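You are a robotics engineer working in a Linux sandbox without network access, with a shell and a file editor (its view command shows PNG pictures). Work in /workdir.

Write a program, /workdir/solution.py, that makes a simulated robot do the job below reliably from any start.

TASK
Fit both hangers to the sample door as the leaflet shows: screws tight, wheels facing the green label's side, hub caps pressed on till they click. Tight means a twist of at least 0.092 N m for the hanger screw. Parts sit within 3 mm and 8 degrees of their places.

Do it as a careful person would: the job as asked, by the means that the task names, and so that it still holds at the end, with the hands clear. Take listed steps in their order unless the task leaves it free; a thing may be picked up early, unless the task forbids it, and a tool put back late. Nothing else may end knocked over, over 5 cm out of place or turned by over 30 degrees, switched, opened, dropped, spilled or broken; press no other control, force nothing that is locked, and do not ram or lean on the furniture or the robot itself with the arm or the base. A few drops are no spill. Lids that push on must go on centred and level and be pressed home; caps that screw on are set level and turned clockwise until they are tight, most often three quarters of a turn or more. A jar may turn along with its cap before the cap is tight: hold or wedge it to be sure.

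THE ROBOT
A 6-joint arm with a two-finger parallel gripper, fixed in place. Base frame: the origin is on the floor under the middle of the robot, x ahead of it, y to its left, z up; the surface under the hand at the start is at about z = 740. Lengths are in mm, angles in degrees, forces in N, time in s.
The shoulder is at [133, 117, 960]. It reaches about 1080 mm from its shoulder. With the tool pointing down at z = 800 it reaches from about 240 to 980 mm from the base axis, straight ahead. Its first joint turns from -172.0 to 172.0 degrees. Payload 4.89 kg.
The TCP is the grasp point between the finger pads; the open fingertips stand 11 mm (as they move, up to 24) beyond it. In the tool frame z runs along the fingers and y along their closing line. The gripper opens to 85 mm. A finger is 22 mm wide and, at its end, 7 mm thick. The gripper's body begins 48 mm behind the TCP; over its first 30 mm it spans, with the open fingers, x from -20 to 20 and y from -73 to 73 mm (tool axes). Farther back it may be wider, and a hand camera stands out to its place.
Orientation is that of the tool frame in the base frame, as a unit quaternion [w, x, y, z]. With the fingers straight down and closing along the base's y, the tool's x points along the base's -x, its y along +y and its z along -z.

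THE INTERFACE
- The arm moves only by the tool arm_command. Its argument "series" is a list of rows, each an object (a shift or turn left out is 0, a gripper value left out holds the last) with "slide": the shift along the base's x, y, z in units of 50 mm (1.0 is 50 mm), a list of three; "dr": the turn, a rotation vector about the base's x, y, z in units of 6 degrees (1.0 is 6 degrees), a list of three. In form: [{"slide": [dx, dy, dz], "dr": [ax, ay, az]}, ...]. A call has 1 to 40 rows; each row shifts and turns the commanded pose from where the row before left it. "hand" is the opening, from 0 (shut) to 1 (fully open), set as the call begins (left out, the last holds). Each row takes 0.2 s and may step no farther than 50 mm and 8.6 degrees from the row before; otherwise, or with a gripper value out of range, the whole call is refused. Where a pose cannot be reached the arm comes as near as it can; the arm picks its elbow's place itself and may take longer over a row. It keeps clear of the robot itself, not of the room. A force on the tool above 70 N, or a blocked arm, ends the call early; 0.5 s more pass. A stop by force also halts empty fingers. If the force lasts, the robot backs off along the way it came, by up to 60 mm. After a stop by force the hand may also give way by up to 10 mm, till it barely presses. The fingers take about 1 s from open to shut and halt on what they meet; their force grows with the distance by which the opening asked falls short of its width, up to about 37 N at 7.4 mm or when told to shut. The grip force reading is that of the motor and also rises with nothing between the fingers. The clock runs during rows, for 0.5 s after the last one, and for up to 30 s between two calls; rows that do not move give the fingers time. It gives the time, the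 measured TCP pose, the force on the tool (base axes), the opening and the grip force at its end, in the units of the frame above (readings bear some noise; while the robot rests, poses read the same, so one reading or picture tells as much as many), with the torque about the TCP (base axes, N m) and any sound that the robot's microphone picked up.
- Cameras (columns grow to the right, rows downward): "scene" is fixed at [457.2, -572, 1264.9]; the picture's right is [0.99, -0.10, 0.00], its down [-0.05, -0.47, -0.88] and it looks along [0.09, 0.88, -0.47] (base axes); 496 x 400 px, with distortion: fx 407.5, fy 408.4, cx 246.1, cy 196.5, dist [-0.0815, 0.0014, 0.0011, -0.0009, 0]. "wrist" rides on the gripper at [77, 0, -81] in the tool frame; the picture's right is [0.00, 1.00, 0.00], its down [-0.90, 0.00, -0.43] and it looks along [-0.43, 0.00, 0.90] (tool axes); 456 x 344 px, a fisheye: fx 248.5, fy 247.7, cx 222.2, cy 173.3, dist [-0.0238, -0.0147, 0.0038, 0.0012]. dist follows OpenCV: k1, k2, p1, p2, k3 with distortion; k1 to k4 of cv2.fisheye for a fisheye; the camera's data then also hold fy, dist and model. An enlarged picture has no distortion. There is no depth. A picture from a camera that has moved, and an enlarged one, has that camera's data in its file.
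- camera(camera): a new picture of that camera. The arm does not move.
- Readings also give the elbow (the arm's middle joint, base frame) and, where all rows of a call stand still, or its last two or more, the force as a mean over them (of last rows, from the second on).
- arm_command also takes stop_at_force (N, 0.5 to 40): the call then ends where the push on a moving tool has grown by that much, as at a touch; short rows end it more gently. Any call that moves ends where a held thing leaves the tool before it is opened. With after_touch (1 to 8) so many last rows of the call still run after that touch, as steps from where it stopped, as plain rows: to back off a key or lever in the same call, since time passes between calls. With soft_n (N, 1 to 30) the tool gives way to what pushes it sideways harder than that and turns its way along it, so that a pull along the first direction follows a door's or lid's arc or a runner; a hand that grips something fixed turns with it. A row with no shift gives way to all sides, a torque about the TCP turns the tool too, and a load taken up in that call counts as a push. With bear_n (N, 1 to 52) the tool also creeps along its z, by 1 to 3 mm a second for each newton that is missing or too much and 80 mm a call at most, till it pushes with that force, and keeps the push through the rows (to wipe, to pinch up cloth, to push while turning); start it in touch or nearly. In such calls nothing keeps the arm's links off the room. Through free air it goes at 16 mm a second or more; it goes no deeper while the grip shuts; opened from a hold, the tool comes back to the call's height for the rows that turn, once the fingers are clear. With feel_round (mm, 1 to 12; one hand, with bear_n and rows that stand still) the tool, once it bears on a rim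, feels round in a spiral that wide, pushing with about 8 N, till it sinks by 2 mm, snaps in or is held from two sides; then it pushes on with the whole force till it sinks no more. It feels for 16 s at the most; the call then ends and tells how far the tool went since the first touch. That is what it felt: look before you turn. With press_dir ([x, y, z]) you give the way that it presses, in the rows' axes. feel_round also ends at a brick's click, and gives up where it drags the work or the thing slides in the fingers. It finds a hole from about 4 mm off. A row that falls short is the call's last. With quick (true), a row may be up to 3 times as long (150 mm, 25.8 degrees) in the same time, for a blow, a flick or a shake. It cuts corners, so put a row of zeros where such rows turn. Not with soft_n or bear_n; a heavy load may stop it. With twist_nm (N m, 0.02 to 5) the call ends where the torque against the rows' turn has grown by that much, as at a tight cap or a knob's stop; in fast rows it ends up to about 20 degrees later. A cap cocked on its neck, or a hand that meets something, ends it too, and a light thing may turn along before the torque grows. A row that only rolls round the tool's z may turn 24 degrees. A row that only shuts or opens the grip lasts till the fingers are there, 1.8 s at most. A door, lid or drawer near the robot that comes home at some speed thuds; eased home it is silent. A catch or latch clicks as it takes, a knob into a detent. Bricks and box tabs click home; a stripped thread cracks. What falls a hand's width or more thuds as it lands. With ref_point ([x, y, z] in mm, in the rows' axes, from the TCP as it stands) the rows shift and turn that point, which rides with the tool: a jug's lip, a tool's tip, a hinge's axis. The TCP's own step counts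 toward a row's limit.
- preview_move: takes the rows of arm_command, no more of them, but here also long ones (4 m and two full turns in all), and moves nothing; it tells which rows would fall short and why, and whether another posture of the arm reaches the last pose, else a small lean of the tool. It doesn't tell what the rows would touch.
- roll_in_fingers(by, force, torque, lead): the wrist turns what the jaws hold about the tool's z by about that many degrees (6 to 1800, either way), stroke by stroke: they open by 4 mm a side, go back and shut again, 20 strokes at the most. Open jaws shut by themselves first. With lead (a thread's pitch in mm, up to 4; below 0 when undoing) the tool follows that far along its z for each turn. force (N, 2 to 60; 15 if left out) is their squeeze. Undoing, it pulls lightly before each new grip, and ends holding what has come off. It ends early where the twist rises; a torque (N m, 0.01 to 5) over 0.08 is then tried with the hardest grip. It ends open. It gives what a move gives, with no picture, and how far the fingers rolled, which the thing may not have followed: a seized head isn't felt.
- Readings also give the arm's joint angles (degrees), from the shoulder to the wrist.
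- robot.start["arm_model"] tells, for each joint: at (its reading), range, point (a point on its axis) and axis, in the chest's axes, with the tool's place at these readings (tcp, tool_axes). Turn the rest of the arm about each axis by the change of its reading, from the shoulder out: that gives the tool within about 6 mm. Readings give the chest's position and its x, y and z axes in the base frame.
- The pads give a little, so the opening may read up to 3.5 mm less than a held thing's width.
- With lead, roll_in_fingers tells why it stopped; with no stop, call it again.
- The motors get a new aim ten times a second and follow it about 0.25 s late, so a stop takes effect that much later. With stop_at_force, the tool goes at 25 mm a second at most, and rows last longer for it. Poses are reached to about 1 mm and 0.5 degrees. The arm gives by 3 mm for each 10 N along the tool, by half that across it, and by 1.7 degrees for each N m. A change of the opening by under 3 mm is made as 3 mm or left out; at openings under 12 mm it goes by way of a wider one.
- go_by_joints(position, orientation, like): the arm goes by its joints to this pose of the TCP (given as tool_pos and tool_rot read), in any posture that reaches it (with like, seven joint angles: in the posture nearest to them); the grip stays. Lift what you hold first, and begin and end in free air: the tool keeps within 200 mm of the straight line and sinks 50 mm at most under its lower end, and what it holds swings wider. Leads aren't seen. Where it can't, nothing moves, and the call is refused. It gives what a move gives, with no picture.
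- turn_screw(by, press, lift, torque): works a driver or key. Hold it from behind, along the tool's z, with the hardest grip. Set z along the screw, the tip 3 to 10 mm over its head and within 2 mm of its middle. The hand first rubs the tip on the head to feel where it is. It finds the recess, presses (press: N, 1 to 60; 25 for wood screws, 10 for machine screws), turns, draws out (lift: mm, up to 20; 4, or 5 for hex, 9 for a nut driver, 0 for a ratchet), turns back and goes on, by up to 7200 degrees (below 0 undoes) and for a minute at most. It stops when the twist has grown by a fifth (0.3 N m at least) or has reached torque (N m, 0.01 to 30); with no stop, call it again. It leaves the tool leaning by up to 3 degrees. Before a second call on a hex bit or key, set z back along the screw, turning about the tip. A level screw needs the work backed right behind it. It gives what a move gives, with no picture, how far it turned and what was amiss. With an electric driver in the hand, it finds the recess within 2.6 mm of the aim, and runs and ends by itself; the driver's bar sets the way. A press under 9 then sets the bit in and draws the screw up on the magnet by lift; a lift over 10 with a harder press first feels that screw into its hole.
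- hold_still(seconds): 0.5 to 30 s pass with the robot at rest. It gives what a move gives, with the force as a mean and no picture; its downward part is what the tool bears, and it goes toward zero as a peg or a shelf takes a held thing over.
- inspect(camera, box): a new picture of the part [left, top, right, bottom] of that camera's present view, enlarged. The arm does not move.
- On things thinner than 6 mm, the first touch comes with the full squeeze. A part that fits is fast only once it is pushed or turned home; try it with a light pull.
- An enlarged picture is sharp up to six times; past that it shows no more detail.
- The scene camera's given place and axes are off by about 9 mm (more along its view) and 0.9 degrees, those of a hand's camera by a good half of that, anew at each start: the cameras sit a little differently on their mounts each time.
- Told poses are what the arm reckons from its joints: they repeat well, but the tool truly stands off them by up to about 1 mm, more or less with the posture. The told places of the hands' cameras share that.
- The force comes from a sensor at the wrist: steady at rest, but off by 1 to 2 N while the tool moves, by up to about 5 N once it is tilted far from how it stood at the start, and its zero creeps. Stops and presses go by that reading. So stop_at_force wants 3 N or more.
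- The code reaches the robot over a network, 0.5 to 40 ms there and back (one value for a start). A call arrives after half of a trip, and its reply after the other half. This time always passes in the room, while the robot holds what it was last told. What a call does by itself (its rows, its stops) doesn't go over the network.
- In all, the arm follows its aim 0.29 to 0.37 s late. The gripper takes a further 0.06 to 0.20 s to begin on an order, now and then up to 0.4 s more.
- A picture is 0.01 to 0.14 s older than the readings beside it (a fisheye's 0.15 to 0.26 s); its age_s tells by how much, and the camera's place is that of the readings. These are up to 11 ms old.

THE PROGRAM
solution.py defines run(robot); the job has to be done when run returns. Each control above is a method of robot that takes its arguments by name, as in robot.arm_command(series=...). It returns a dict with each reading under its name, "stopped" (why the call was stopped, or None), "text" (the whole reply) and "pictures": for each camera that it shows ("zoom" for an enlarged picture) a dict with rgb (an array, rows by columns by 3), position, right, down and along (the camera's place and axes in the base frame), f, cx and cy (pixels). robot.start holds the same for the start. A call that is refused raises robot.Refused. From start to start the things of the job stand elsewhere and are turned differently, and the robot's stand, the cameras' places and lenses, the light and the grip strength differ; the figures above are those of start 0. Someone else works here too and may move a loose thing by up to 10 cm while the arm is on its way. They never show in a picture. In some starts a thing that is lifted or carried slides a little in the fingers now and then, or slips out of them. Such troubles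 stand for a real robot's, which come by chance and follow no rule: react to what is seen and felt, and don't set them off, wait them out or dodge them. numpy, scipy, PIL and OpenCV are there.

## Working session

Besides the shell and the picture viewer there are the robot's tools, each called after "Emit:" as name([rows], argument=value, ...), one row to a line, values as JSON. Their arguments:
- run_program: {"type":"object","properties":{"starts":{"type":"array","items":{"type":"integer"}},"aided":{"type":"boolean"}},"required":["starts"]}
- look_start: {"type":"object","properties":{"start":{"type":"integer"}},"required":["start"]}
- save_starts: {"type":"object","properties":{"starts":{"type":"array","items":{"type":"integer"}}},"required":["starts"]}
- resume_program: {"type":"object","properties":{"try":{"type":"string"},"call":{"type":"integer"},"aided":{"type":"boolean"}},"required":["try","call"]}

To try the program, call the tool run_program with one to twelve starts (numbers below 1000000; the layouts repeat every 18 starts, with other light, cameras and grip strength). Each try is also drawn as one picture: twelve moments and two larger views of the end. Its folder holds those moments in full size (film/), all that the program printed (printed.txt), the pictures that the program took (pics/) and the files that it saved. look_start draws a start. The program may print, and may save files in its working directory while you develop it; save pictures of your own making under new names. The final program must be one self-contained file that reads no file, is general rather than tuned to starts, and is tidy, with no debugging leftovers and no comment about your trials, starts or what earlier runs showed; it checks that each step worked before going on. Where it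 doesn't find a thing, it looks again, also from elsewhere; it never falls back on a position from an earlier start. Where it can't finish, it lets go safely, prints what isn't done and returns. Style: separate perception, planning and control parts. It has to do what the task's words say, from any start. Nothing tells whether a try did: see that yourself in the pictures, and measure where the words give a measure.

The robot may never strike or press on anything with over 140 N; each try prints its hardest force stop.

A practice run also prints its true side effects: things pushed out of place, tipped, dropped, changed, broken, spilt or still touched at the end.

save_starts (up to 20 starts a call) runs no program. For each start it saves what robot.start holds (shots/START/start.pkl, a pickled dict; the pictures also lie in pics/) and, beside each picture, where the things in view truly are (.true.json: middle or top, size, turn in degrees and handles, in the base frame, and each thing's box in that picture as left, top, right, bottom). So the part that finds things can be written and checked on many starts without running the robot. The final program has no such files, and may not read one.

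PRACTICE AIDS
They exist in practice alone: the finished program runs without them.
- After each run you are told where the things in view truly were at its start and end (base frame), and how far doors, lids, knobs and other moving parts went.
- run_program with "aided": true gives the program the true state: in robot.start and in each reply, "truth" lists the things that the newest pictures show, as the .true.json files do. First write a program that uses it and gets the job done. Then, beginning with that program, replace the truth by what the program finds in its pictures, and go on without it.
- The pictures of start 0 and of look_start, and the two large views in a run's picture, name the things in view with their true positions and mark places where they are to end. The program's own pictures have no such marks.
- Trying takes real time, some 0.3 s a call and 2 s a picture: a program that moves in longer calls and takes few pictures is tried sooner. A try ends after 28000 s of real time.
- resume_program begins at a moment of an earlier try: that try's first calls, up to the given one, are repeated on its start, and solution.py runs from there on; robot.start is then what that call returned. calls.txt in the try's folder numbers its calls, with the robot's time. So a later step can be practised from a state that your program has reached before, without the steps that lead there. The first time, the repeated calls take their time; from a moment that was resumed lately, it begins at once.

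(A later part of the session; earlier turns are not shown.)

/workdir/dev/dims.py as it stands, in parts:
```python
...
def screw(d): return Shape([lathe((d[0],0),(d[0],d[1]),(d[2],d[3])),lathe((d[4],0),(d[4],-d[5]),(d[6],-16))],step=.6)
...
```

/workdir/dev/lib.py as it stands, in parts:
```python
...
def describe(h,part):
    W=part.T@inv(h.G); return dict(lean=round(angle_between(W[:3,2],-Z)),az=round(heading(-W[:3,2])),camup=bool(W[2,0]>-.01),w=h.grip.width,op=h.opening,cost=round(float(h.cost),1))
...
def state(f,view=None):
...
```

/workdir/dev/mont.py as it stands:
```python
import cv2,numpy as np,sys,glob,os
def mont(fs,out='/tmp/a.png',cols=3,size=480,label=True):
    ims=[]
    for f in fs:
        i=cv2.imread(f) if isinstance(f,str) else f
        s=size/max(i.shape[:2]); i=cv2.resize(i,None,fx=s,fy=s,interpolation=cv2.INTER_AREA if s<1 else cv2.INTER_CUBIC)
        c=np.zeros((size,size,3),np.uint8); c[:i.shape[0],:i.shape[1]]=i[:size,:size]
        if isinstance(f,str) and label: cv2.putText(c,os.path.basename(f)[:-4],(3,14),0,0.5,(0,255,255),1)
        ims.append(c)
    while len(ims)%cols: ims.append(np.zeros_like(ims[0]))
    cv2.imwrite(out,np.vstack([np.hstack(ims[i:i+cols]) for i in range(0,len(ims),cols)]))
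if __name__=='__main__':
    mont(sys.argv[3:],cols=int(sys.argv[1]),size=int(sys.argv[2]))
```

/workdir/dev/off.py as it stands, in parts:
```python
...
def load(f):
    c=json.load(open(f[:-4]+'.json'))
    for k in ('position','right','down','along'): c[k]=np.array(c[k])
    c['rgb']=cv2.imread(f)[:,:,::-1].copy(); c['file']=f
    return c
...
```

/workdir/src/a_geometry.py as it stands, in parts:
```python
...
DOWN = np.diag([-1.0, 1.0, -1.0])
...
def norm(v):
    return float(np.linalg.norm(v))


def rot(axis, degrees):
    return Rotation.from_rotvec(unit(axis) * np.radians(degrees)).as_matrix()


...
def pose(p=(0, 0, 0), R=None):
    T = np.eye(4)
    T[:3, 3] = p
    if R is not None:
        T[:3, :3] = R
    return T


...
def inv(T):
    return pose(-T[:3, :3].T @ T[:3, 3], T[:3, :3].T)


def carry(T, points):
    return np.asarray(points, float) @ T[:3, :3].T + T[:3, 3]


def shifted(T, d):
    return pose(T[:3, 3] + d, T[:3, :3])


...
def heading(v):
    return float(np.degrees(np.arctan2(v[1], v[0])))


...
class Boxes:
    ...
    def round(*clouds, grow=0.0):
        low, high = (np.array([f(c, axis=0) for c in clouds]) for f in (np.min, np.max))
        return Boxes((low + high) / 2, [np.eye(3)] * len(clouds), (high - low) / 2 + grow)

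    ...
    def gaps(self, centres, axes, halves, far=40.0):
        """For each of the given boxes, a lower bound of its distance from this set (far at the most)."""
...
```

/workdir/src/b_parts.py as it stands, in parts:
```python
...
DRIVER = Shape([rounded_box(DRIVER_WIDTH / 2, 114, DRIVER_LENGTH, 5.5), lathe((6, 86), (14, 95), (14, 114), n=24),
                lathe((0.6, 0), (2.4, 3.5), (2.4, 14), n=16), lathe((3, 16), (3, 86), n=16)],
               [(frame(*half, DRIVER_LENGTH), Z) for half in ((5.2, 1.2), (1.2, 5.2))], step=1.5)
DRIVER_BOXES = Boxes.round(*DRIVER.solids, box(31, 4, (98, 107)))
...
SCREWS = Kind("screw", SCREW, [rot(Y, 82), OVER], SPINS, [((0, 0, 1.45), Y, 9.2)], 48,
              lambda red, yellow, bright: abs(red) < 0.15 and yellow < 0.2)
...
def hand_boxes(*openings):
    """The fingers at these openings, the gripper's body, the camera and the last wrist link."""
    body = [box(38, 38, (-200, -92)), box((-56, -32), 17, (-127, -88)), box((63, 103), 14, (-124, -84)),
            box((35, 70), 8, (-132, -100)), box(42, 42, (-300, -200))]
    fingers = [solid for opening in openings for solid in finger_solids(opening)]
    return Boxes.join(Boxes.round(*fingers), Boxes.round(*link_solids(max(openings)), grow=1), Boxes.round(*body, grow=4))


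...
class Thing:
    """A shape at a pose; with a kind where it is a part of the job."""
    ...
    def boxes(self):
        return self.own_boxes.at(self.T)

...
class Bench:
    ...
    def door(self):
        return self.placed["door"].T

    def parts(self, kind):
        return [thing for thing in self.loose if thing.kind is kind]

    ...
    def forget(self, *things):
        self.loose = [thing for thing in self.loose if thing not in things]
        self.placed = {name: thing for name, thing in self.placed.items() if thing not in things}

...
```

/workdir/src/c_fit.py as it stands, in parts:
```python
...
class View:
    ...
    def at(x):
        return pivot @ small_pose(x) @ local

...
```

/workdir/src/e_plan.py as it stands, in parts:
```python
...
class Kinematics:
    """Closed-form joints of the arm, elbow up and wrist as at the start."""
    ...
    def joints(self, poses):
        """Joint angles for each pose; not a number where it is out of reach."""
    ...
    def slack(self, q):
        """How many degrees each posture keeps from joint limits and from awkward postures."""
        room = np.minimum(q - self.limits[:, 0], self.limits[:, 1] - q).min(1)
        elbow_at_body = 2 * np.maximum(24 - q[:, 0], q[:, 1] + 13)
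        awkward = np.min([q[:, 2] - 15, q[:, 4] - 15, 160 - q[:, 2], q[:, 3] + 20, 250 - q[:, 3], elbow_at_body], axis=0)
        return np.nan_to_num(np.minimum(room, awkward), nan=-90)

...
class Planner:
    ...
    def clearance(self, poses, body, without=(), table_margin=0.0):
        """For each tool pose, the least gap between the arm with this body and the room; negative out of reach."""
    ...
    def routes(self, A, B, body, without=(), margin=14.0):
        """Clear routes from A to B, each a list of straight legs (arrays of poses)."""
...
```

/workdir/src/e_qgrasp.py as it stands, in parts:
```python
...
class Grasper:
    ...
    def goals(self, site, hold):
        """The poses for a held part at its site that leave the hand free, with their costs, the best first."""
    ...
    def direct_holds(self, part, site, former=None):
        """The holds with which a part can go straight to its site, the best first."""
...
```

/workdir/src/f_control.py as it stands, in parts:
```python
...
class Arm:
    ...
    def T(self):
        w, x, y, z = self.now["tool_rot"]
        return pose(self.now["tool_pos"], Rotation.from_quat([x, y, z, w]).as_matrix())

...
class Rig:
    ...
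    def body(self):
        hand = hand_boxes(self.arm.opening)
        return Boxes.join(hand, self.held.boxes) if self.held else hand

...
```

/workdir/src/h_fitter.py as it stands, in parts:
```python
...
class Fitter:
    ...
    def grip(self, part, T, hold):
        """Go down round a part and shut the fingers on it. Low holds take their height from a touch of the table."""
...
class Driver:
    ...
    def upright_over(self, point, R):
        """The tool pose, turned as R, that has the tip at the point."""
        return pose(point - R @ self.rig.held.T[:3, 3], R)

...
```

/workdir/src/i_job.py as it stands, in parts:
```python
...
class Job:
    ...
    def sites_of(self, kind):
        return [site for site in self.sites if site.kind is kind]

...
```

```bash
cd /workdir; cat src/c_fit.py src/d_scene.py
```

```text
# =====================================================================================
# Perception: pictures and the fitting of shapes to their edges
# =====================================================================================

def camera_pose(picture):
    axes = np.c_[picture["right"], picture["down"], picture["along"]]
    return pose(picture["position"], Rotation.from_matrix(axes).as_matrix())


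def lens_pixels(picture, local):
    """Pixels of points given in the camera's own axes, with the lens's distortion."""
    x, y, z = np.atleast_2d(local).T
    k = picture.get("dist", np.zeros(5))
    if picture.get("model") == "fisheye":
        r = np.maximum(np.hypot(x, y), 1e-9)
        t = np.arctan2(r, z)
        scale = t * (1 + k[0] * t ** 2 + k[1] * t ** 4 + k[2] * t ** 6 + k[3] * t ** 8) / r
    else:
        z = np.maximum(z, 1e-6)
        r2 = np.minimum((x * x + y * y) / (z * z), 2.0)
        scale = (1 + k[0] * r2 + k[1] * r2 ** 2) / z
    return np.c_[picture["f"] * x * scale + picture["cx"], picture.get("fy", picture["f"]) * y * scale + picture["cy"]]


class View:
    """An undistorted picture, the camera's pose, and the things known to stand in its way."""

    def __init__(self, picture, tool, mount, blockers=()):
        self.rgb = np.ascontiguousarray(picture["rgb"], dtype=np.uint8)
        self.tool, self.T = tool, tool @ mount
        self.f, self.centre = picture["f"], np.array([picture["cx"], picture["cy"]])
        self.size = np.array(self.rgb.shape[1::-1])
        self.blockers = list(blockers)
        self._slopes, self._covers = {}, {}

    @property
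    def eye(self):
        return self.T[:3, 3]

    def pixels(self, points):
        local = (np.asarray(points, float) - self.eye) @ self.T[:3, :3]
        return local[..., :2] / np.maximum(local[..., 2:], 1.0) * self.f + self.centre

    def rays(self, pixels):
        flat = (np.asarray(pixels, float) - self.centre) / self.f
        return np.concatenate([flat, np.ones_like(flat[..., :1])], axis=-1) @ self.T[:3, :3].T

    def on_level(self, pixels, z):
        rays = self.rays(pixels)
        return self.eye + rays * ((z - self.eye[2]) / np.minimum(rays[..., 2:], -1e-3))

    def scale(self, point):
        """Pixels for each mm at that point."""
        return self.f / max((point - self.eye) @ self.T[:3, 2], 1.0)

    def inside(self, pixels, margin=0):
        return ((pixels >= margin) & (pixels <= self.size - 1 - margin)).all(-1)

    def blocked(self, points):
        hidden = np.zeros(len(points), bool)
        for shape, T, margin in self.blockers:
            back = inv(T)
            hidden |= shape.hides(carry(back, points), carry(back, self.eye), margin)
        return hidden

    def sample(self, image, pixels):
        pixels = np.asarray(pixels, np.float32)
        flat = pixels.reshape(-1, 2)
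        padded = np.zeros((-(-len(flat) // 1024) * 1024 or 1024, 2), np.float32)
        padded[:len(flat)] = flat
        out = cv2.remap(image, padded.reshape(-1, 1024, 2), None, cv2.INTER_LINEAR, borderMode=cv2.BORDER_REPLICATE)
        return out.reshape(len(padded), -1)[:len(flat)].reshape(pixels.shape[:-1] + image.shape[2:])

    def slopes(self, blur):
        """Colour gradients in the log domain (scaled to the step's height), and their noise level."""
        if blur not in self._slopes:
            level = cv2.GaussianBlur(np.log(self.rgb.astype(np.float32) + 25), (0, 0), blur)
            grey = level.mean(2, keepdims=True)
            level = grey + 1.5 * (level - grey)
            gain = 2.5 * np.hypot(blur, 1.0) / 8 / np.sqrt(3)
            gx, gy = (cv2.Sobel(level, cv2.CV_32F, *d, scale=gain) for d in ((1, 0), (0, 1)))
            self._slopes[blur] = gx, gy, float(np.median(np.sqrt((gx * gx + gy * gy).sum(2))))
        return self._slopes[blur]

    def edge_strength(self, pixels, normals, blur):
        """0 to 1: how clearly an edge with these normals passes through these pixels."""
        gx, gy, noise = self.slopes(blur)
        gx, gy = self.sample(gx, pixels), self.sample(gy, pixels)
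        nx, ny = normals[..., :1].astype(np.float32), normals[..., 1:].astype(np.float32)
        across = np.sqrt(np.square(gx * nx + gy * ny).sum(-1))
        along = np.sqrt(np.square(gy * nx - gx * ny).sum(-1))
        step = np.maximum(across - along - 0.5 * noise, 0)
        return step / (step + 0.05 + noise) * self.inside(pixels, 2)

    def outline(self, shape, T):
        """The edge samples of a shape that show here: own-frame points, pixels, normals and weights."""
        index = shape.visible(carry(inv(T), self.eye))
        index = index[~self.blocked(carry(T, shape.points[index]))]
        points = carry(T, shape.points[index])
        pixels = self.pixels(points)
        run = self.pixels(points + shape.tangents[index] @ T[:3, :3].T * shape.lengths[index, None]) - pixels
        keep = self.inside(pixels, 3)
        normals = unit(run[keep, ::-1] * [1, -1])
        return shape.points[index[keep]], pixels[keep], normals, np.linalg.norm(run[keep], axis=1)

    def within(self, mask, points):
        """Which of the points show inside a mask."""
        pixels = self.pixels(points)
        return self.inside(pixels) & (self.sample(mask.astype(np.float32), pixels) > 0.5)

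    def silhouette(self, shape, T, grow=0):
        mask = np.zeros(self.rgb.shape[:2], np.uint8)
        for solid in shape.solids:
            points = carry(T, solid)
            if ((points - self.eye) @ self.T[:3, 2]).max() > 1:
                corners = np.clip(self.pixels(points), -3e4, 3e4).round().astype(np.int32)
                cv2.fillConvexPoly(mask, cv2.convexHull(corners), 1)
        return grown(mask, grow)

    def covered(self):
        """The mask of the things known to stand in the way, with a seam round them."""
        key = len(self.blockers), self.T.tobytes()
        if key not in self._covers:
            margins = [2 + (2.5 + margin) * min(self.scale(carry(T, shape.middle)), 5) for shape, T, margin in self.blockers]
            self._covers[key] = np.any([self.silhouette(*blocker[:2], m) for blocker, m in zip(self.blockers, margins)], axis=0)
        return self._covers[key]


def grown(mask, pixels):
    """The mask widened by so many pixels, or narrowed where negative."""
    mask = mask.astype(np.uint8)
    if pixels > 0:
        return cv2.distanceTransform(1 - mask, cv2.DIST_L2, 3) <= pixels
    if pixels < 0:
        return cv2.distanceTransform(mask, cv2.DIST_L2, 3) > -pixels
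    return mask > 0


def match_edges(view, shape, T, reach):
    """For each edge sample, the likeliest picture edge within reach (mm) across it."""
    points, pixels, normals, lengths = view.outline(shape, T)
    scale = view.scale(carry(T, shape.middle))
    span = max(reach * scale, 2.0)
    steps = np.arange(-np.ceil(span) - 1, np.ceil(span) + 1.5)
    blur = 1.0 if span < 8 else 1.6
    profile = view.edge_strength(pixels[:, None] + steps[:, None] * normals[:, None], normals[:, None], blur)
    before, here, after = profile[:, :-2], profile[:, 1:-1], profile[:, 2:]
    merit = here * (here >= before) * (here > after) * np.exp(-(steps[1:-1] / span) ** 2)
    best = merit.argmax(1) if len(points) else np.zeros(0, int)
    a, b, c = (v[np.arange(len(best)), best] for v in (before, here, after))
    offset = steps[1:-1][best] + np.clip(0.5 * (a - c) / np.minimum(a - 2 * b + c, -1e-6), -0.5, 0.5)
    found = merit.max(1, initial=0) > 0.05
    weights = b * lengths / scale
    return points[found], (pixels + offset[:, None] * normals)[found], normals[found], weights[found], scale


def edge_misfit(view, T, matches):
    points, targets, normals, _, scale = matches
    return ((view.pixels(carry(T, points)) - targets) * normals).sum(1) / scale


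def edge_score(views, shape, T):
    """Mean strength of the picture's edges along the shape's outline, and that outline's length in mm."""
    total = length = 0.0
    for view in views:
        _, pixels, normals, lengths = view.outline(shape, T)
        scale = view.scale(carry(T, shape.middle))
        steps = np.array([-1.0, 0.0, 1.0]) * max(0.7, 0.12 * scale)
        near = pixels[:, None] + steps[:, None] * normals[:, None]
        total += view.edge_strength(near, normals[:, None], 1.0).max(1, initial=0) @ lengths / scale
        length += lengths.sum() / scale
    return total / max(length, 1e-6), length


def fit_pose(views, shape, T, spread, axes=np.eye(3), reaches=(2.0, 1.2, 0.7, 0.4, 0.3)):
    """Refine a pose. spread: how far it may plausibly shift along and turn about the given axes."""
    spread = np.asarray(spread, float)
    free = np.flatnonzero(spread > 0)
    pivot = pose(carry(T, shape.middle), axes)
    local = inv(pivot) @ T

    def at(x):
        return pivot @ small_pose(x) @ local

    x = np.zeros(6)
    for reach in reaches:
        matches = [match_edges(view, shape, at(x), reach) for view in views]
        weights = np.concatenate([m[3] for m in matches])
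        if len(weights) < 6:
            break

        def misfit(x):
            moved = at(x)
            return np.concatenate([edge_misfit(view, moved, m) for view, m in zip(views, matches)])

        slope = np.array([misfit(x + 0.01 * np.eye(6)[i]) - misfit(x) for i in free]).T / 0.01
        for _ in range(4):
            error = misfit(x)
            w = weights / (1 + (error / (0.35 * reach)) ** 2) / 0.3 ** 2
            prior = 1 / spread[free] ** 2
            x[free] -= np.linalg.solve((slope.T * w) @ slope + np.diag(prior), slope.T @ (w * error) + prior * x[free])
    return at(x)


def slide_search(views, shape, T, u, v, reach, step):
    """The best shift of a pose along two directions, by the strength of the edges met, and its score."""
    ticks = [np.arange(-(r // s), r // s + 1) * s for r, s in zip(np.broadcast_to(reach, 2), np.broadcast_to(step, 2))]
    shifts = (ticks[0][:, None, None] * u + ticks[1][None, :, None] * v).reshape(-1, 3)
    scores, total = np.zeros(len(shifts)), 1e-6
    for view in views:
        points, _, normals, lengths = view.outline(shape, T)
        if len(points) > 5:
            thin = slice(None, None, max(1, len(points) // 110))
            blur = float(np.clip(round(0.5 * np.min(step) * view.scale(carry(T, points.mean(0)))), 1, 4))
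            pixels = view.pixels(carry(T, points[thin]) + shifts[:, None])
            scores += view.edge_strength(pixels, normals[None, thin], blur) @ lengths[thin] / lengths[thin].sum()
            total += 1
    return (shifted(T, shifts[scores.argmax()]) if scores.any() else T), float(scores.max() / total)


# =====================================================================================
# Perception: finding the things
# =====================================================================================

SLIVER = 4.3


def tints(view):
    """Log colour channels, balanced so that the picture's greys come out equal."""
    level = np.log(cv2.GaussianBlur(view.rgb, (0, 0), 0.8).astype(np.float32) + 12)
    tint = level - level.mean(2, keepdims=True)
    flat = tint[::4, ::4].reshape(-1, 3)
    cast = np.zeros(3)
    for _ in range(3):
        off = np.linalg.norm(flat - cast, axis=1)
        cast = np.median(flat[off <= np.median(off)], axis=0)
    return np.moveaxis(level - cast.astype(np.float32), 2, 0)


def patches(mask, join, least):
    """The pixels (column, row) of each connected patch of a mask, the largest first."""
    count, labels = cv2.connectedComponents(grown(mask, join).astype(np.uint8))
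    found = [np.argwhere((labels == i) & mask)[:, ::-1].astype(float) for i in range(1, count)]
    return sorted((pixels for pixels in found if len(pixels) >= least), key=len, reverse=True)


def green_labels(view, table):
    """Rough door poses for the green patches that could be its label."""
    red, green, blue = tints(view)
    for pixels in patches((green - red > 0.07) & (green - blue > 0.02) & (2 * green - red - blue > 0.17), 2, 15)[:6]:
        spots = view.on_level(pixels, table + DOOR_HEIGHT + LABEL[:, 2].mean())[:, :2]
        middle = spots.mean(0)
        along = np.linalg.svd(spots - middle, full_matrices=False)[2][0]
        if 55 < np.ptp(spots @ along) < 150 and norm(middle) < 1200:
            yaw = heading(along) + 180 * (rot(Z, heading(along))[:2, 1] @ (view.eye[:2] - middle) < 0)
            yield pose([*middle, table + DOOR_HEIGHT], rot(Z, yaw)) @ pose([0, -17.5, 0])


def find_door(view, table):
    """The door's pose, or None."""
    for guess in green_labels(view, table):
        tries = [slide_search([view], DOOR, guess @ turned(Z, turn), X, Y, 15, 2.5) for turn in np.arange(-15, 16, 1.5)]
        T = fit_pose([view], DOOR, max(tries, key=lambda found: found[1])[0], (10, 10, 5, 0, 0, 3), reaches=(8, 5, 3, 2))
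        if edge_score([view], DOOR, T)[0] > 0.4:
            return T
    return None


def rim_contrast(views, poses, width):
    """For each pose, how much of a leaflet's rim would be seen brighter than what lies round it."""
    across, up = np.linspace(-195, 195, 16), np.linspace(15, 200, 8)
    total = count = 0
    for view in views:
        level = np.log(cv2.GaussianBlur(view.rgb, (0, 0), 0.7).mean(2, dtype=np.float32) + 25)
        level[view.covered()] = np.nan
        level[[0, -1]] = level[:, [0, -1]] = np.nan
        sides = []
        for d in (width, -width):
            rim = np.vstack([np.c_[across, 0 * across, 0 * across + d]] + [np.c_[0 * up + s * (210 - d), 0 * up, up] for s in (-1, 1)])
            points = carry(LEAFLET_LEAN, rim) @ np.swapaxes(poses[:, :3, :3], 1, 2) + poses[:, None, :3, 3]
            sides.append(view.sample(level, view.pixels(points)))
        step = sides[0] - sides[1]
        total, count = total + np.nansum(np.clip(step / 0.35, -1, 1), axis=1), count + np.isfinite(step).sum(1)
    return total / np.maximum(count, 30)


def find_leaflet(views, door, table):
    """The pose of the leaflet behind the door, or None."""
    T = pose([*carry(door, [0, -230, 0])[:2], table], door[:3, :3])
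    for reach, step, width in (((320, 140, 39), (10, 10, 3), 10), ((15, 15, 4.5), (1.5, 1.5, 0.75), 3.5)):
        x, y, yaw = (v.ravel() for v in np.meshgrid(*(np.arange(-r, r + s / 2, s) for r, s in zip(reach, step))))
        poses = np.tile(np.eye(4), (len(x), 1, 1))
        poses[:, :3, :3], poses[:, 0, 3], poses[:, 1, 3] = axis_turns(Z, yaw), x, y
        scores = rim_contrast(views, T @ poses, width)
        T = T @ poses[scores.argmax()]
    return T if scores.max() > 0.5 else None


def find_driver(view, table):
    """The pose of the block with the driver standing in it, or None."""
    red, green, blue = tints(view)
    for pixels in patches((blue - red > 0.45) & (blue - green > 0.2), 2, 60)[:2]:
        spot = view.on_level(pixels.mean(0), table + 190)
        if len(pixels) > 700 * view.scale(spot) ** 2:
            guess = pose([*spot[:2], table])
            tries = [slide_search([view], PARKED_DRIVER, guess @ turned(Z, yaw), X, Y, 21, 3) for yaw in range(0, 180, 5)]
            T = fit_pose([view], PARKED_DRIVER, max(tries, key=lambda found: found[1])[0], (8, 8, 0, 0, 0, 5), reaches=(5, 3, 2, 1.5))
            score, length = edge_score([view], PARKED_DRIVER, T)
            if score > 0.5 and length > 400:
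                return T
    return None


def calibrate(views, told, door):
    """The camera's mount and the door's pose that best explain all these views of the door."""
    def residuals(x):
        out = [x / [5, 5, 10, 0.7, 0.7, 0.7, 20, 20, 5, 0.1, 0.1, 3] * 0.5]
        for view, found in zip(views, matches):
            view.T = view.tool @ told @ small_pose(x[:6])
            out.append(edge_misfit(view, door @ small_pose(x[6:]), found) * np.sqrt(found[3] / 8))
        return np.concatenate(out)

    x = np.zeros(12)
    for reach in (14, 3, 0):
        matches = []
        for view in views:
            T = door @ small_pose(x[6:])
            if reach:
                T = slide_search([view], DOOR, T, view.T[:3, 0], view.T[:3, 1], reach, 1)[0]
            T = fit_pose([view], DOOR, T, np.array([2, 2, 2, 0.3, 0.3, 0.3]) * (0.3 + reach / 5))
            matches.append(match_edges(view, DOOR, T, 0.35))
        x = least_squares(residuals, x, loss="soft_l1", f_scale=0.1).x
        residuals(x)
    return told @ small_pose(x[:6]), door @ small_pose(x[6:])


def split_table(view, door, table):
    """Masks of the bare table and of the unknown things on it."""
    scale = view.scale(view.on_level(view.size / 2, table))
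    spots = carry(inv(door), view.on_level(np.dstack(np.meshgrid(*map(np.arange, view.size))), table))
    shown = ((spots > WORK_SPACE.min(0)) & (spots < WORK_SPACE.max(0))).all(2) & ~view.covered()
    gx, gy, noise = view.slopes(float(np.clip(round(0.5 * scale), 1, 3)))
    calm = shown & ~grown(grown(np.sqrt((gx * gx + gy * gy).sum(2)) > 0.075 + 2 * noise, 2 * scale), -2 * scale)
    labels, count = ndimage.label(calm)
    if not count:
        return calm, calm
    index = np.arange(1, count + 1)
    areas = ndimage.sum(calm, labels, index) / scale ** 2
    colours = np.array([ndimage.mean(channel, labels, index) for channel in tints(view)]).T
    off = colours - colours[np.argmax(areas / (1 + (np.ptp(colours, axis=1) / 0.1) ** 2))]
    alike = (np.ptp(off, axis=1) < 0.1) & (np.abs(off.mean(1)) < 0.6)
    cut = ndimage.maximum(grown(~np.pad(shown, 1), 2)[1:-1, 1:-1], labels, index)
    bare = np.r_[False, alike & ((areas > 1500) | cut)][labels]
    if not bare.any():
        return bare, bare
    top = cv2.fillConvexPoly(np.zeros(bare.shape, np.uint8), cv2.convexHull(cv2.findNonZero(bare.astype(np.uint8))), 1) > 0
    return bare, thick(grown(top, -5 * scale) & shown & ~bare, 3.5 * scale)


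def thick(mask, pixels):
    """The mask without its thin parts."""
    return grown(grown(np.pad(mask, 1), -pixels), pixels)[1:-1, 1:-1]


def pieces(mask):
    labels, count = ndimage.label(mask)
    return [labels == i for i in range(1, count + 1)]


def footprint(view, blob, table):
    """The pose and the half sizes of the least rectangle on the table round a blob."""
    spots = view.on_level(np.argwhere(blob)[:, ::-1], table + 4)[:, :2]
    middle, size, angle = cv2.minAreaRect(spots.astype(np.float32))
    return pose([*middle, table], rot(Z, angle)), np.array(size) / 2


def lies(view, kind, rest, place, reach):
    """The likeliest poses of a part that lies in that way within reach of a place on the table."""
    size = kind.shape.radius
    turns = 1 if kind.round and abs(rest[2, 2]) > 0.99 else int(24 + 0.6 * size)
    tries = [slide_search([view], kind.shape, place @ turned(Z, 360 * i / turns) @ rest, place[:3, 0], place[:3, 1], reach, 0.7 + size / 40)
             for i in range(turns)]
    return [T for T, _ in sorted(tries, key=lambda found: -found[1])[:3]]


def likeness(view, kind, T, blob, bare, colours):
    """0 to 1: how much a blob looks like a part at this pose with bare table round it."""
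    scale = view.scale(carry(T, kind.shape.middle))
    own = view.silhouette(kind.shape, T)
    body, seam = own & ~view.covered(), grown(own, 8 * scale) & ~grown(own, 5 * scale) & ~view.covered()
    if body.sum() < 0.5 * own.sum() or not seam.any() or not kind.colour(*np.median(colours[body], axis=0)):
        return 0.0
    whole = grown(own, 5 * scale)[blob].mean() > 0.72
    return edge_score([view], kind.shape, T)[0] * (1 - bare[body].mean()) * min(1.0, bare[seam].mean() / 0.6) - 0.17 * (not whole)


def identify(view, blob, bare, table):
    """The part that a blob shows, or None."""
    red, green, blue = (channel - np.median(channel[bare]) for channel in tints(view))
    colours = np.dstack([red - green, green - blue, (red + green + blue) / 3])
    place, halves = footprint(view, blob, table)
    samples = colours[blob][::1 + int(blob.sum()) // 200]
    kinds = [kind for kind in KINDS if halves.max() > 0.6 * kind.shape.radius and np.mean([kind.colour(*c) for c in samples]) > 0.08]
    for usual in (True, False):
        found = []
        for kind in kinds:
            reach = np.clip(halves + 2 - 0.5 * kind.shape.radius, 4 + kind.shape.radius / 8, 40)
            for rest in kind.rests[:1] if usual else kind.rests[1:]:
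                fits = [fit_pose([view], kind.shape, T, (3, 3, 0, 0, 0, 8), reaches=(2, 1.2, 0.7)) for T in lies(view, kind, rest, place, reach)]
                found += [(likeness(view, kind, T, blob, bare, colours), kind, T) for T in fits]
        score, kind, T = max(found, key=lambda f: f[0] + f[1].shape.radius / 400, default=(0, None, None))
        log('identify', place[:2, 3].round(), halves.round(), usual, {k.name: round(max(f[0] for f in found if f[1] is k), 2) for k in kinds})  #DBG
        if score > (0.42 if usual else 0.52):
            return Thing(kind.shape, T, kind)
    return None


def things_at(view, spot, radius, door, table):
    """The parts and other things that show within a radius of a spot."""
    found = []
    for _ in range(4):
        bare, things = split_table(view, door, table)
        near = view.silhouette(Shape([lathe((radius, 0), (radius, 1), n=12)], step=100), pose(spot))
        blobs = [blob for blob in pieces(things) if (blob & near).any()]
        part = next(filter(None, (identify(view, blob, bare, table) for blob in blobs if footprint(view, blob, table)[1].max() < 75)), None)
        if part is None:
            break
        found.append(part)
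        view.blockers.append((part.shape, part.T, 2.0))
    for blob in blobs if part is None else ():
        place, halves = footprint(view, blob, table)
        if halves.min() > SLIVER:
            found.append(Thing(Shape([box(*halves - 1, (0, min(30, 2.2 * halves.min())))], step=100), place))
    return found


def find_lie(views, kind, middle, table):
    """The exact pose of a loose part, however it lies, from close views; None if it is not there."""
    found = []
    for rest in kind.rests:
        for T in lies(views[0], kind, rest, pose([*middle[:2], table]), 5 + kind.shape.radius / 5):
            T = fit_pose(views, kind.shape, T, (3, 3, 0, 0, 0, 8))
            score, length = edge_score(views, kind.shape, T)
            found.append(((score - 0.3) * length * (1.15 if rest is kind.rests[0] else 1.0), score, T))
    log('lie', kind.name, [(round(f[0]), round(f[1], 2)) for f in (max((f for f in found if np.allclose(f[2][2, :3], r[2, :3], atol=.01)), key=lambda f: f[0]) for r in kind.rests)])  #DBG
    _, score, T = max(found, key=lambda f: f[0])
    return T if score > 0.4 else None


def find_in_hand(views, shape, G, centre):
    """Where a held shape sits in the tool frame, having perhaps slid or turned between the pads; and the score.

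    A small shift along the line of sight hardly shows, so it is assumed only where nothing else fits as well."""
    tool = views[0].tool
    ray = unit(carry(tool @ G, shape.middle) - views[0].eye)
    across = unit(np.cross(tool[:3, 1], ray))
    axes = np.c_[across, np.cross(ray, across), ray]
    pivot, reaches = pose(carry(G, centre)), (1.2, 0.7, 0.4, 0.3)
    stride = min(3.0, np.degrees(1.6 / np.hypot(*carry(inv(pivot) @ G, shape.corners)[:, ::2].T).max()))
    turns = [tool @ pivot @ turned(Y, stride * i) @ inv(pivot) @ G for i in range(-12, 13)]
    slid = max((slide_search(views, shape, T, across, ray, 12, (0.6, 1.5)) for T in turns), key=lambda found: found[1])[0]
    guesses = ((tool @ G, 0, 0), (tool @ G, 0, 5), (slid, 3, 5))
    fits = [fit_pose(views, shape, T, (1, 0.3, along, 0.2, turn, 0.2), axes, reaches) for T, along, turn in guesses]
    scores = [edge_score(views, shape, T)[0] for T in fits]
    best = int(np.argmax(scores - np.array([0, 0.025, 0.06])))
    log('in hand', np.array(scores), best, [(((carry(T, centre) - carry(tool @ G, centre)) @ axes)[::2].round(1), round(turn_vector(inv(tool) @ T @ inv(G))[1], 1)) for T in fits])  #DBG
    return inv(tool) @ fits[best], scores[best]


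def find_fitted(view, shape, home, way, depth):
    """The pose of a part at or short of its home, and the score."""
    start = slide_search([view], shape, shifted(home, -way * (depth / 2 - 0.5)), way, X, (depth / 2 + 1.5, 0), 0.25)[0]
    side = unit(np.cross(way, home[:3, 3] - view.eye))
    T = fit_pose([view], shape, start, (0.5, 0, 1.5, 2, 2, 1), np.c_[side, np.cross(way, side), way])
    return T, edge_score([view], shape, T)[0]
```

```bash
cd /workdir; grep -n -A14 "==== drive" runs/044_start4/log.txt | head -40 | cut -c1-220; echo; grep -n -A22 "==== drive" runs/044_start9/log.txt | head -50 | cut -c1-220; ls runs/044_start4/s*.pkl runs/044_start9/s*.pkl
```

```text
187:[558] ==== drive
188-[562] driver [730.36 108.82 743.98] 20.06175351305066 [730.97 108.99 738.48] 20.788669053520895
189-[567] driver top [ 0.   -0.46  0.  ] [0.   0.   0.23] [  0.83 376.21]
190-[567]       truth-est screwdriver [0.6 0.6 2. ] tool [ 0.4  0.8 -2. ]
191-[573] SETBACK the driver cannot be set on the left bracket's left screw None []
192-[578] in hand [0.72 0.73 0.76] 0 [([0.9, 0. ], -0.0), ([0.7, 0.1], 0.1), ([ 0.3, -0.8], 0.4)]
193-[578] driver in hand [  1.96   1.57 204.37] [-0.49  0.4  -0.04] [  0.76 337.73]
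194-[579] block [0.04 0.58 0.  ] [  0.79 386.4 ]
195-[579]       truth-est tool block [ 1.  -0.6  1.5] tool [-0.9  0.7 -1.5]
196-[584] driver down (0, 0) 5 6.4 [ 0.65 -0.73 -2.6 ]
197:[586] ==== drive
198-[590] driver [729.37 112.7  743.98] 21.743919767714914 [730.63 109.73 738.48] 20.7884347059023
199-[594] driver top [ 0.38 -0.37  0.  ] [ 0.   0.  -0.6] [  0.82 376.56]
200-[594]       truth-est screwdriver [ 0.2 -1.3  2. ] tool [-1.3 -0.3 -2. ]
201-[600] SETBACK the driver cannot be set on the left bracket's left screw None []
202-[605] in hand [0.61 0.76 0.77] 1 [([-0.5,  0. ], -0.0), ([-0.1, -0.7], -1.1), ([-0.3, -1.1], -1.0)]
203-[605] driver in hand [ -3.23  -0.21 203.86] [ 0.05 -0.95 -0.16] [  0.77 334.52]
204-[606] block [ 0.51 -0.53  0.  ] [  0.79 397.08]
205-[606]       truth-est tool block [ 0.9 -0.2  1.5] tool [-0.5  0.7 -1.5]
206-[611] driver down (0, 0) 5 6.2 [ 0.88 -0.31 -2.65]
207:[613] ==== drive
208-[617] driver [728.11 112.11 743.98] 21.492944879169972 [730.63 109.77 738.48] 20.80240072988769
209-[621] driver top [ 0.24 -0.49  0.  ] [ 0.   0.  -1.5] [  0.81 376.24]
210-[621]       truth-est screwdriver [ 0.6 -0.6  2. ] tool [-0.8  0.4 -2. ]
211-[625] SETBACK the driver cannot be set on the left bracket's left screw None []
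212-[630] in hand [0.72 0.74 0.76] 0 [([-0.5,  0. ], -0.0), ([ 0.3, -0.5], -0.9), ([-0.1, -1.3], -0.6)]
213-[630] driver in hand [ -1.85   1.04 203.74] [-0.35 -0.64 -0.37] [  0.76 337.26]
214-[631] block [ 0.35 -0.48  0.  ] [  0.79 392.27]
215-[631]       truth-est tool block [ 1.  -0.3  1.5] tool [-0.6  0.9 -1.5]
216-[637] driver down (0, 0) 5 64.0 [ 0.81 -0.71 -3.12]
217-[639] driver down (0, 0) 8 10.1 [ 0.64 -0.56 -2.17]
218:[641] ==== drive
219-[645] driver [731.56 112.25 743.98] 21.98608029632919 [730.58 109.92 738.48] 20.7663358433406
220-[649] driver top [-0.12  0.67  0.  ] [ 0.    0.   -0.16] [  0.8  375.65]
221-[649]       truth-est screwdriver [-0.4 -0.9  2. ] tool [-0.7 -0.7 -2. ]
222-[656] SETBACK the driver cannot be set on the left bracket's left screw None []
223-[661] in hand [0.53 0.78 0.78] 1 [([-0.3, -0. ], 0.0), ([-0.2, -0.7], -1.1), ([-0.3, -0.6], -1.1)]
224-[661] driver in hand [ -3.91  -2.54 204.25] [ 0.76 -1.09  0.38] [  0.79 316.73]
225-[661]       truth-est screwdriver [ 0.5 -1.1  1.5] tool [-1.2  0.1 -1.5]
226-[661]       truth-est screwdriver [ 0.5 -1.1  1.5] tool [-1.2  0.1 -1.5]

172:[615] ==== drive
173-[619] driver [770.76  43.55 746.26] 2.932473226535769 [772.43  43.33 740.76] 3.111048815396344
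174-[624] driver top [-0.18  0.22  0.  ] [0.   0.   0.39] [  0.85 370.86]
175-[630] SETBACK the driver cannot be set on the left bracket's left screw None []
176-[635] in hand [0.78 0.79 0.82] 0 [([0.9, 0. ], 0.0), ([0.7, 0.2], 0.3), ([ 0.3, -0.3], 0.5)]
177-[635] driver in hand [  2.19  -2.11 204.79] [0.73 0.5  0.14] [  0.83 317.19]
178-[636] block [0.19 0.41 0.  ] [  0.81 386.6 ]
179-[641] driver down (0, 0) 5 5.9 [ 0.65 -0.04 -2.89]
180:[643] ==== drive
181-[647] driver [773.72  41.67 746.26] 4.652652359001299 [772.74  43.54 740.76] 3.1626455015402546
182-[651] driver top [ 0.11 -1.5   0.  ] [ 0.    0.   -2.07] [  0.83 371.81]
183-[656] SETBACK the driver cannot be set on the left bracket's left screw None []
184-[661] in hand [0.56 0.81 0.68] 1 [([0.1, 0. ], -0.0), ([ 0.2, -0.8], -1.2), ([ 0. , -1.3], -2.9)]
185-[661] driver in hand [ -3.69   3.08 204.1 ] [-0.87 -1.18  0.18] [  0.82 328.02]
186-[662] block [-0.1   0.26  0.  ] [  0.81 400.74]
187-[666] driver down (0, 0) 5 5.9 [-0.13  0.26 -2.39]
188:[668] ==== drive
189-[672] driver [771.04  41.55 746.26] 4.5462446023490255 [772.91  43.32 740.76] 3.147053762415863
190-[676] driver top [-1.82 -1.87  0.  ] [ 0.    0.   -0.93] [  0.75 370.9 ]
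191-[683] SETBACK the driver cannot be set on the left bracket's left screw None []
192-[688] in hand [0.62 0.81 0.74] 1 [([-0.9,  0. ], 0.0), ([ 0.5, -0.7], -1.1), ([-0.5, -2.4], -0.5)]
193-[688] driver in hand [ -3.01  -3.81 204.27] [ 1.23 -1.04 -0.03] [  0.82 310.9 ]
194-[689] block [-0.2   0.33  0.  ] [  0.81 397.11]
195-[694] driver down (0, 0) 5 5.8 [ 0.92 -0.43 -2.19]
196:[696] ==== drive
197-[700] driver [774.07  40.47 746.26] 2.2240438271688454 [773.    43.39 740.76] 3.182710555584043
198-[704] driver top [-0.52  0.26  0.  ] [0.   0.   0.83] [  0.85 372.26]
199-[708] SETBACK the driver cannot be set on the left bracket's left screw None []
200-[713] in hand [0.78 0.82 0.69] 1 [([-0.6,  0. ], -0.0), ([ 0.1, -0.5], -0.7), ([ 0.2, -0.3], -2.5)]
201-[713] driver in hand [ -2.76   2.3  205.16] [-0.63 -0.84  0.15] [  0.82 330.92]
202-[714] block [-0.26  0.38  0.  ] [  0.81 396.11]
203-[719] driver down (0, 0) 5 59.6 [ 0.73 -0.66 -3.27]
204-[721] driver down (0, 0) 8 5.9 [ 0.33 -1.09 -2.44]
205-[723] real 949 cpu 180
runs/044_start4/s0138.pkl
runs/044_start4/s0152.pkl
runs/044_start4/s0197.pkl
runs/044_start4/s0244.pkl
runs/044_start4/s0289.pkl
runs/044_start4/s0331.pkl
runs/044_start4/s0403.pkl
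runs/044_start4/s0558.pkl
runs/044_start4/s0586.pkl
runs/044_start4/s0613.pkl
runs/044_start4/s0641.pkl
runs/044_start9/s0106.pkl
runs/044_start9/s0142.pkl
runs/044_start9/s0255.pkl
runs/044_start9/s0315.pkl
runs/044_start9/s0357.pkl
runs/044_start9/s0408.pkl
runs/044_start9/s0451.pkl
runs/044_start9/s0493.pkl
runs/044_start9/s0615.pkl
runs/044_start9/s0643.pkl
runs/044_start9/s0668.pkl
runs/044_start9/s0696.pkl
```

```bash
cd /workdir/dev; cat > t1.py <<'E'
from lib import *
for run,c,v in (('4','0558','0567'),('9','0615','0624')):
    job=state(f'../runs/044_start{run}/s{c}.pkl',f'../runs/044_start{run}/v{v}.pkl'); rig=job.rig; b=job.bench; P=rig.planner
    print('door',b.door[:3,3],'leaflet',b.placed['leaflet'].T[:3,3],heading(b.placed['leaflet'].T[:3,0]))
    drv=b.placed['driver']; b.forget(drv)
    A=rig.arm.T; A=shifted(A,[0,0,35]); tool=inv(drv.T)@shifted(rig.arm.T,[0,0,-65])
    rig.held=Thing(DRIVER,inv(tool),boxes=DRIVER_BOXES); rig.arm.now['opening']=41
    site=job.sites_of(SCREWS)[0]; screw=b.placed[site.name]
    head=carry(screw.T,[0,0,4.1])
    poses=np.array([job.driver.upright_over(head+[0,0,35],rot(Z,yaw)@DOWN) for yaw in range(0,360,20)])
    q=P.kinematics.joints(poses)
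    print(q.round()[[0,5]]); print(P.kinematics.slack(q))
    print(P.clearance(pose([0,0,-50])@poses,hand_boxes(41.4)))
    print(P.clearance(poses,rig.body()), P.clearance([A],rig.body()))
    print([len(list(itertools.islice(P.routes(A,p,rig.body()),2))) for p in poses[::3]])
E
python t1.py
```

```text
door [684.43 410.2  840.28] leaflet [845.64 384.3  738.48] 87.81105465238853
[[ 32.  nan  nan  nan  90.  32.]
 [ 32.  59.   6.  65.  90. -68.]]
[-90.   -90.   -13.69 -10.93  -9.75  -9.23  -9.24  -9.8  -11.02 -14.11 -90.   -90.   -90.   -90.   -90.   -90.   -90.   -90.  ]
[32. 32. 32. 32. 32. 32. 32. 32. 32. 32. 32. 32. 32. 32. 32. 32. 32. 32.]
[-99. -99. -99. -99. -99. -99. -99. -99. -99. -99. -99. -99. -99. -99. -99. -99. -99. -99.] [32.]
[0, 0, 0, 0, 0, 0]
door [735.15 360.08 842.56] leaflet [920.47 310.73 740.76] 102.78722354143234
[[ 28.  nan  nan  nan  90.  28.]
 [ 27.  nan  nan  nan  90. -73.]]
[-90. -90. -90. -90. -90. -90. -90. -90. -90. -90. -90. -90. -90. -90. -90. -90. -90. -90.]
[32. 32. 32. 32. 32. 32. 32. 32. 32. 32. 32. 32. 32. 32. 32. 32. 32. 32.]
[-99. -99. -99. -99. -99. -99. -99. -99. -99. -99. -99. -99. -99. -99. -99. -99. -99. -99.] [32.]
[0, 0, 0, 0, 0, 0]
```

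```bash
cd /workdir/dev; cat > t2.py <<'E'
from lib import *
job=state('../runs/044_start9/s0615.pkl'); K=job.rig.planner.kinematics
print(K.foot,K.offsets,K.upper,K.fore,K.neck,K.hand,K.limits.ravel())
C=pickle.load(open('cal18.pkl','rb'))
for s in range(18):
    st=pickle.load(open(f'../shots/{s}/start.pkl','rb')); K=Kinematics(st); D=C[s][1]
    out=[]
    for x in (143,87,-87,-143):
        p=carry(D,[x,0,19.4]); zs=np.arange(100,400,2.)
        q=K.joints(np.array([pose(p+[0,0,z],DOWN) for z in zs]))
        ok=np.isfinite(q).all(1); ok2=np.nan_to_num(q[:,2])>17
        out.append((zs[ok].max() if ok.any() else None, zs[ok2].max() if ok2.any() else None))
    print(s,K.foot.round(),D[:3,3].round(),round(heading(D[:3,0])),[(a and int(a),b and int(b)) for a,b in out[:2]])
E
python t2.py
```

```text
[ 60.    0.  959.9] [  0.   138.02 138.02   6.98   7.   134.   133.99] 424.974111781127 391.9861603111096 100.02327 241.9708700000001 [-170.  170.  -95.  112.    2.  164.  -66.  273. -170.  170. -175.  175.]
0 [ 60.   0. 960.] [684. 260. 841.] 90 [(376, 362), (398, 398)]
1 [ 60.  -0. 960.] [735. 310. 842.] 90 [(274, 256), (320, 304)]
2 [ 60.  -0. 960.] [585. 209. 842.] 90 [(398, 398), (398, 398)]
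3 [ 60.   0. 960.] [735. 260. 842.] 90 [(316, 300), (354, 340)]
4 [ 60.   0. 960.] [684. 409. 842.] 90 [(238, 218), (300, 284)]
5 [ 60.   0. 960.] [ 774. -265.  844.] 45 [(238, 218), (290, 272)]
6 [ 60.  -0. 960.] [634. 360. 841.] 90 [(350, 334), (394, 380)]
7 [ 60.   0. 960.] [635. 310. 843.] 90 [(386, 372), (398, 398)]
8 [ 60.  -0. 960.] [635. 360. 843.] 90 [(346, 330), (390, 376)]
9 [ 60.   0. 960.] [736. 359. 844.] 90 [(218, 198), (278, 260)]
10 [ 60.  -0. 960.] [585. 409. 843.] 90 [(350, 334), (398, 384)]
11 [ 60.   0. 960.] [684. 360. 841.] 90 [(294, 276), (344, 328)]
12 [ 60.   0. 960.] [685. 410. 843.] 90 [(232, 212), (296, 278)]
13 [ 60.   0. 960.] [ 774. -265.  846.] 45 [(238, 218), (290, 272)]
14 [ 60.   0. 960.] [635. 410. 843.] 90 [(298, 280), (352, 338)]
15 [ 60.   0. 960.] [635. 310. 843.] 90 [(386, 372), (398, 398)]
16 [ 60.  -0. 960.] [735. 310. 842.] 90 [(272, 254), (320, 304)]
17 [ 60.   0. 960.] [585. 359. 844.] 90 [(392, 378), (398, 398)]
```

```bash
cd /workdir; for x in "5 126" "9 133" "6 168" "3 788" "10 777" "11 925"; do set -- $x; echo "#### $1"; grep -B9 -A3 "^\[$2\] SETBACK" runs/044_start$1/log.txt | grep -v truth-est | cut -c1-200; done
```

```text
#### 5
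[96] identify [ 407. -563.] [23. 21.] False {'screw': -0.17, 'post': 0.23, 'wheel': 0.0}
[96] examined [ 407. -562.  740.] [([45., 40., 30.], [ 407., -563.])]
[96] scan [-335.   85.  -94.] 279 642
[96] ==== install left bracket
[105] lie bracket [(494, 0.78), (-16, 0.28), (-18, 0.27), (3, 0.31)]
[105] holds bracket [ 122. -120.  -88.] 14 {'lean': 31, 'az': -116, 'camup': True, 'w': 26, 'op': 38.0, 'cost': 4.3} staging None
[110] last look [-0.21 -0.13  0.  ] 0.1 [  0.79 346.71]
[123] gripped 26.0 [ 0.52 -0.2   0.1 ]
[126] in hand [0.74 0.74 0.74] 0 [([-0.1, -0. ], -0.0), ([-0., -0.], -0.2), ([-0. ,  0.5], -0.1)]
[126] SETBACK there is no way to the left bracket None []
[136] ==== install left bracket
[145] lie bracket [(574, 0.81), (105, 0.44), (-14, 0.28), (-7, 0.29)]
[145] holds bracket [266.   5. -88.] 48 {'lean': 0, 'az': -180, 'camup': True, 'w': 26, 'op': 38.0, 'cost': 0.6} staging None
#### 9
[106] identify [ 813. -109.] [14. 65.] False {'bracket': 0.34, 'screw': 0.1, 'post': 0.37, 'wheel': 0.16}
[106] examined [ 810. -106.  741.] [([ 25., 128.,  30.], [ 813., -109.])]
[106] scan [-335.  125.  -94.] 253 653
[106] ==== install left bracket
[115] lie bracket [(498, 0.82), (41, 0.35), (52, 0.4), (51, 0.41)]
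[115] holds bracket [197.  59. -88.] 34 {'lean': 0, 'az': -180, 'camup': True, 'w': 15, 'op': 27.0, 'cost': 1.5} staging None
[120] last look [ 0.06 -0.13  0.  ] 0.0 [  0.82 411.28]
[130] gripped 14.8 [-0.34 -0.17 -0.12]
[133] in hand [0.8  0.79 0.78] 0 [([0.2, 0. ], 0.0), ([0.2, 0. ], 0.4), ([0.5, 1.6], -1.3)]
[133] SETBACK there is no way to the left bracket None []
[142] ==== install left bracket
[151] lie bracket [(478, 0.82), (-2, 0.3), (21, 0.34), (22, 0.34)]
[151] holds bracket [265.  45. -88.] 54 {'lean': 0, 'az': -180, 'camup': True, 'w': 26, 'op': 38.0, 'cost': 0.0} staging None
#### 6
[138] host [-0.11  0.05  0.02] [  0.89 321.84] q [29.3, 39.2, 0.0, 72.7, 112.1, 90.2, -60.9]
[141] touch (0, 0) 3 short 0.61 [0.15 0.23 0.61] [0.01 0.37 0.04] [-0.26 -0.39  0.8 ]
[147] check left bracket 0.82 short -0.18 [-0.07  0.2  -0.34] [0.13 0.32 0.34]
[147] ==== install right bracket
[156] lie bracket [(587, 0.81), (12, 0.31), (29, 0.34), (30, 0.34)]
[156] holds bracket [344.  19. -88.] 54 {'lean': 0, 'az': -180, 'camup': True, 'w': 26, 'op': 38.0, 'cost': 0.4} staging None
[161] last look [0.26 0.32 0.  ] 0.0 [  0.85 463.08]
[165] gripped 25.9 [-0.01  0.06  0.88]
[168] in hand [0.84 0.85 0.85] 0 [([ 0.1, -0. ], -0.0), ([ 0.1, -0.1], -0.8), ([0.1, 0.6], -0.8)]
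[168] SETBACK there is no way to the right bracket None []
[177] ==== install right bracket
[186] lie bracket [(474, 0.82), (21, 0.33), (45, 0.39), (41, 0.39)]
[186] holds bracket [344.  85. -88.] 74 {'lean': 0, 'az': -180, 'camup': True, 'w': 26, 'op': 38.0, 'cost': -0.0} staging None
#### 3
[761] check right wheel 0.62 short 2.36 [-1.82  0.66  0.16] [-0.01 -1.83  0.17]
[761] ==== install left cap
[770] lie cap [(127, 0.77), (6, 0.33), (73, 0.68)]
[770] holds cap [153.  64. -96.] 85 {'lean': 38, 'az': 136, 'camup': True, 'w': 16, 'op': 28.0, 'cost': 1.7} staging None
[776] last look [ 0.3  -0.66  0.  ] 0.0 [ 0.7  96.46]
[783] table 0.22 rise 1.35
[785] gripped 16.0 [ 0.28 -0.16 -0.55]
[788] in hand [0.83 0.83 0.83] 0 [([0., 0.], -0.0), ([-0.,  0.], -0.3), ([-0. ,  0.3], -0.3)]
[788] SETBACK there is no way to the left cap None []
[797] ==== install left cap
[806] lie cap [(133, 0.79), (4, 0.32), (67, 0.65)]
[806] holds cap [165. 145. -96.] 336 {'lean': 38, 'az': -179, 'camup': True, 'w': 16, 'op': 28.0, 'cost': 1.7} staging None
#### 10
[747] touch (0, 0) 4 short -0.4 [0.4  0.07 0.06] [-0.05  0.41  0.33] [-0.2   0.34 -2.43]
[753] check right wheel 0.62 short 2.13 [-1.75  0.2   0.11] [ 0.02 -1.25  0.29]
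[753] ==== install left cap
[762] lie cap [(117, 0.73), (12, 0.37), (67, 0.66)]
[762] holds cap [ 51. -52. -96.] 18 {'lean': 31, 'az': 0, 'camup': True, 'w': 16, 'op': 28.0, 'cost': 2.5} staging None
[767] last look [-0.03  0.2   0.  ] 0.0 [  0.68 112.1 ]
[772] table 0.32 rise 1.39
[774] gripped 15.7 [ 0.49 -0.03 -0.43]
[777] in hand [0.84 0.85 0.85] 0 [([0.2, 0. ], -0.0), ([ 0.1, -0. ], -2.2), ([0.1, 0.4], -2.3)]
[777] SETBACK there is no way to the left cap None []
[787] ==== install left cap
[796] lie cap [(123, 0.75), (7, 0.34), (61, 0.62)]
[796] holds cap [ 25. 105. -96.] 241 {'lean': 38, 'az': -178, 'camup': True, 'w': 16, 'op': 28.0, 'cost': 1.7} staging None
#### 11
[896] pressed [2.87 0.35 0.57] [-18.7  -0.6   4.5] ['heard: snap']
[902] check left cap 0.77 short 0.81 [-0.73  0.32 -0.01] [0.01 0.1  0.56]
[902] ==== install right cap
[911] lie cap [(128, 0.77), (8, 0.35), (66, 0.64)]
[911] holds cap [-77. 185. -96.] 370 {'lean': 38, 'az': 13, 'camup': True, 'w': 16, 'op': 28.0, 'cost': 1.7} staging None
[916] last look [ 0.02 -0.18  0.  ] 0.0 [ 0.75 96.54]
[920] table 0.48 rise 1.35
[922] gripped 16.0 [ 0.41 -0.06 -0.41]
[925] in hand [0.83 0.83 0.83] 0 [([-0.1, -0. ], 0.0), ([-0.1,  0. ], 0.4), ([-0.3,  0.1], -2.5)]
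[925] SETBACK there is no way to the right cap None ['heard: snap']
[934] ==== install right cap
[943] lie cap [(128, 0.77), (10, 0.35), (73, 0.68)]
[943] holds cap [-74. 145. -96.] 320 {'lean': 38, 'az': 45, 'camup': True, 'w': 16, 'op': 28.0, 'cost': 1.7} staging None
```

```bash
cd /workdir/dev; cat > t3.py <<'E'
from lib import *
for f,name in (('6/s0147','right bracket'),('5/s0096','left bracket'),('9/s0106','left bracket'),('3/s0761','left cap'),('11/s0902','right cap')):
    job=state(f'../runs/044_start{f}.pkl'); g=job.fitter.grasper; b=job.bench; P=job.rig.planner
    site=[s for s in job.sites if s.name==name][0]
    near=carry(b.door,site.place[:3,3]); part=min(b.parts(site.kind),key=lambda t:norm(t.middle-near))
    h=g.direct_holds(part,site)[0]; print(f,describe(h,part),h.G[:3,3])
    home=g.goals(site,h)[0][0]; W=home@inv(h.G); body=hand_boxes(h.opening,h.grip.width)
    for nm,t in b.placed.items():
        B=body.at(W); gp=t.boxes.gaps(B.centres,B.axes,B.halves)
        if gp.min()<6: print('  ',nm,gp.min().round(2),gp.argmin())
E
python t3.py
```

```text
6/s0147 {'lean': 0, 'az': -180, 'camup': True, 'w': 26, 'op': 38.0, 'cost': 0.4} [ 0.    0.   34.71]
5/s0096 {'lean': 31, 'az': -116, 'camup': True, 'w': 26, 'op': 38.0, 'cost': 4.3} [-10.82   0.    31.71]
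   door 3.76 6
9/s0106 {'lean': 0, 'az': -180, 'camup': True, 'w': 15, 'op': 27.0, 'cost': 1.5} [ 0.    0.   35.17]
3/s0761 {'lean': 38, 'az': 144, 'camup': True, 'w': 16, 'op': 28.0, 'cost': 1.7} [-10.55   0.    25.64]
   left post 4.0 6
   left wheel 1.1 9
11/s0902 {'lean': 38, 'az': 20, 'camup': True, 'w': 16, 'op': 28.0, 'cost': 1.7} [-10.55   0.    25.64]
   right post 4.0 6
   right wheel 1.1 9
```

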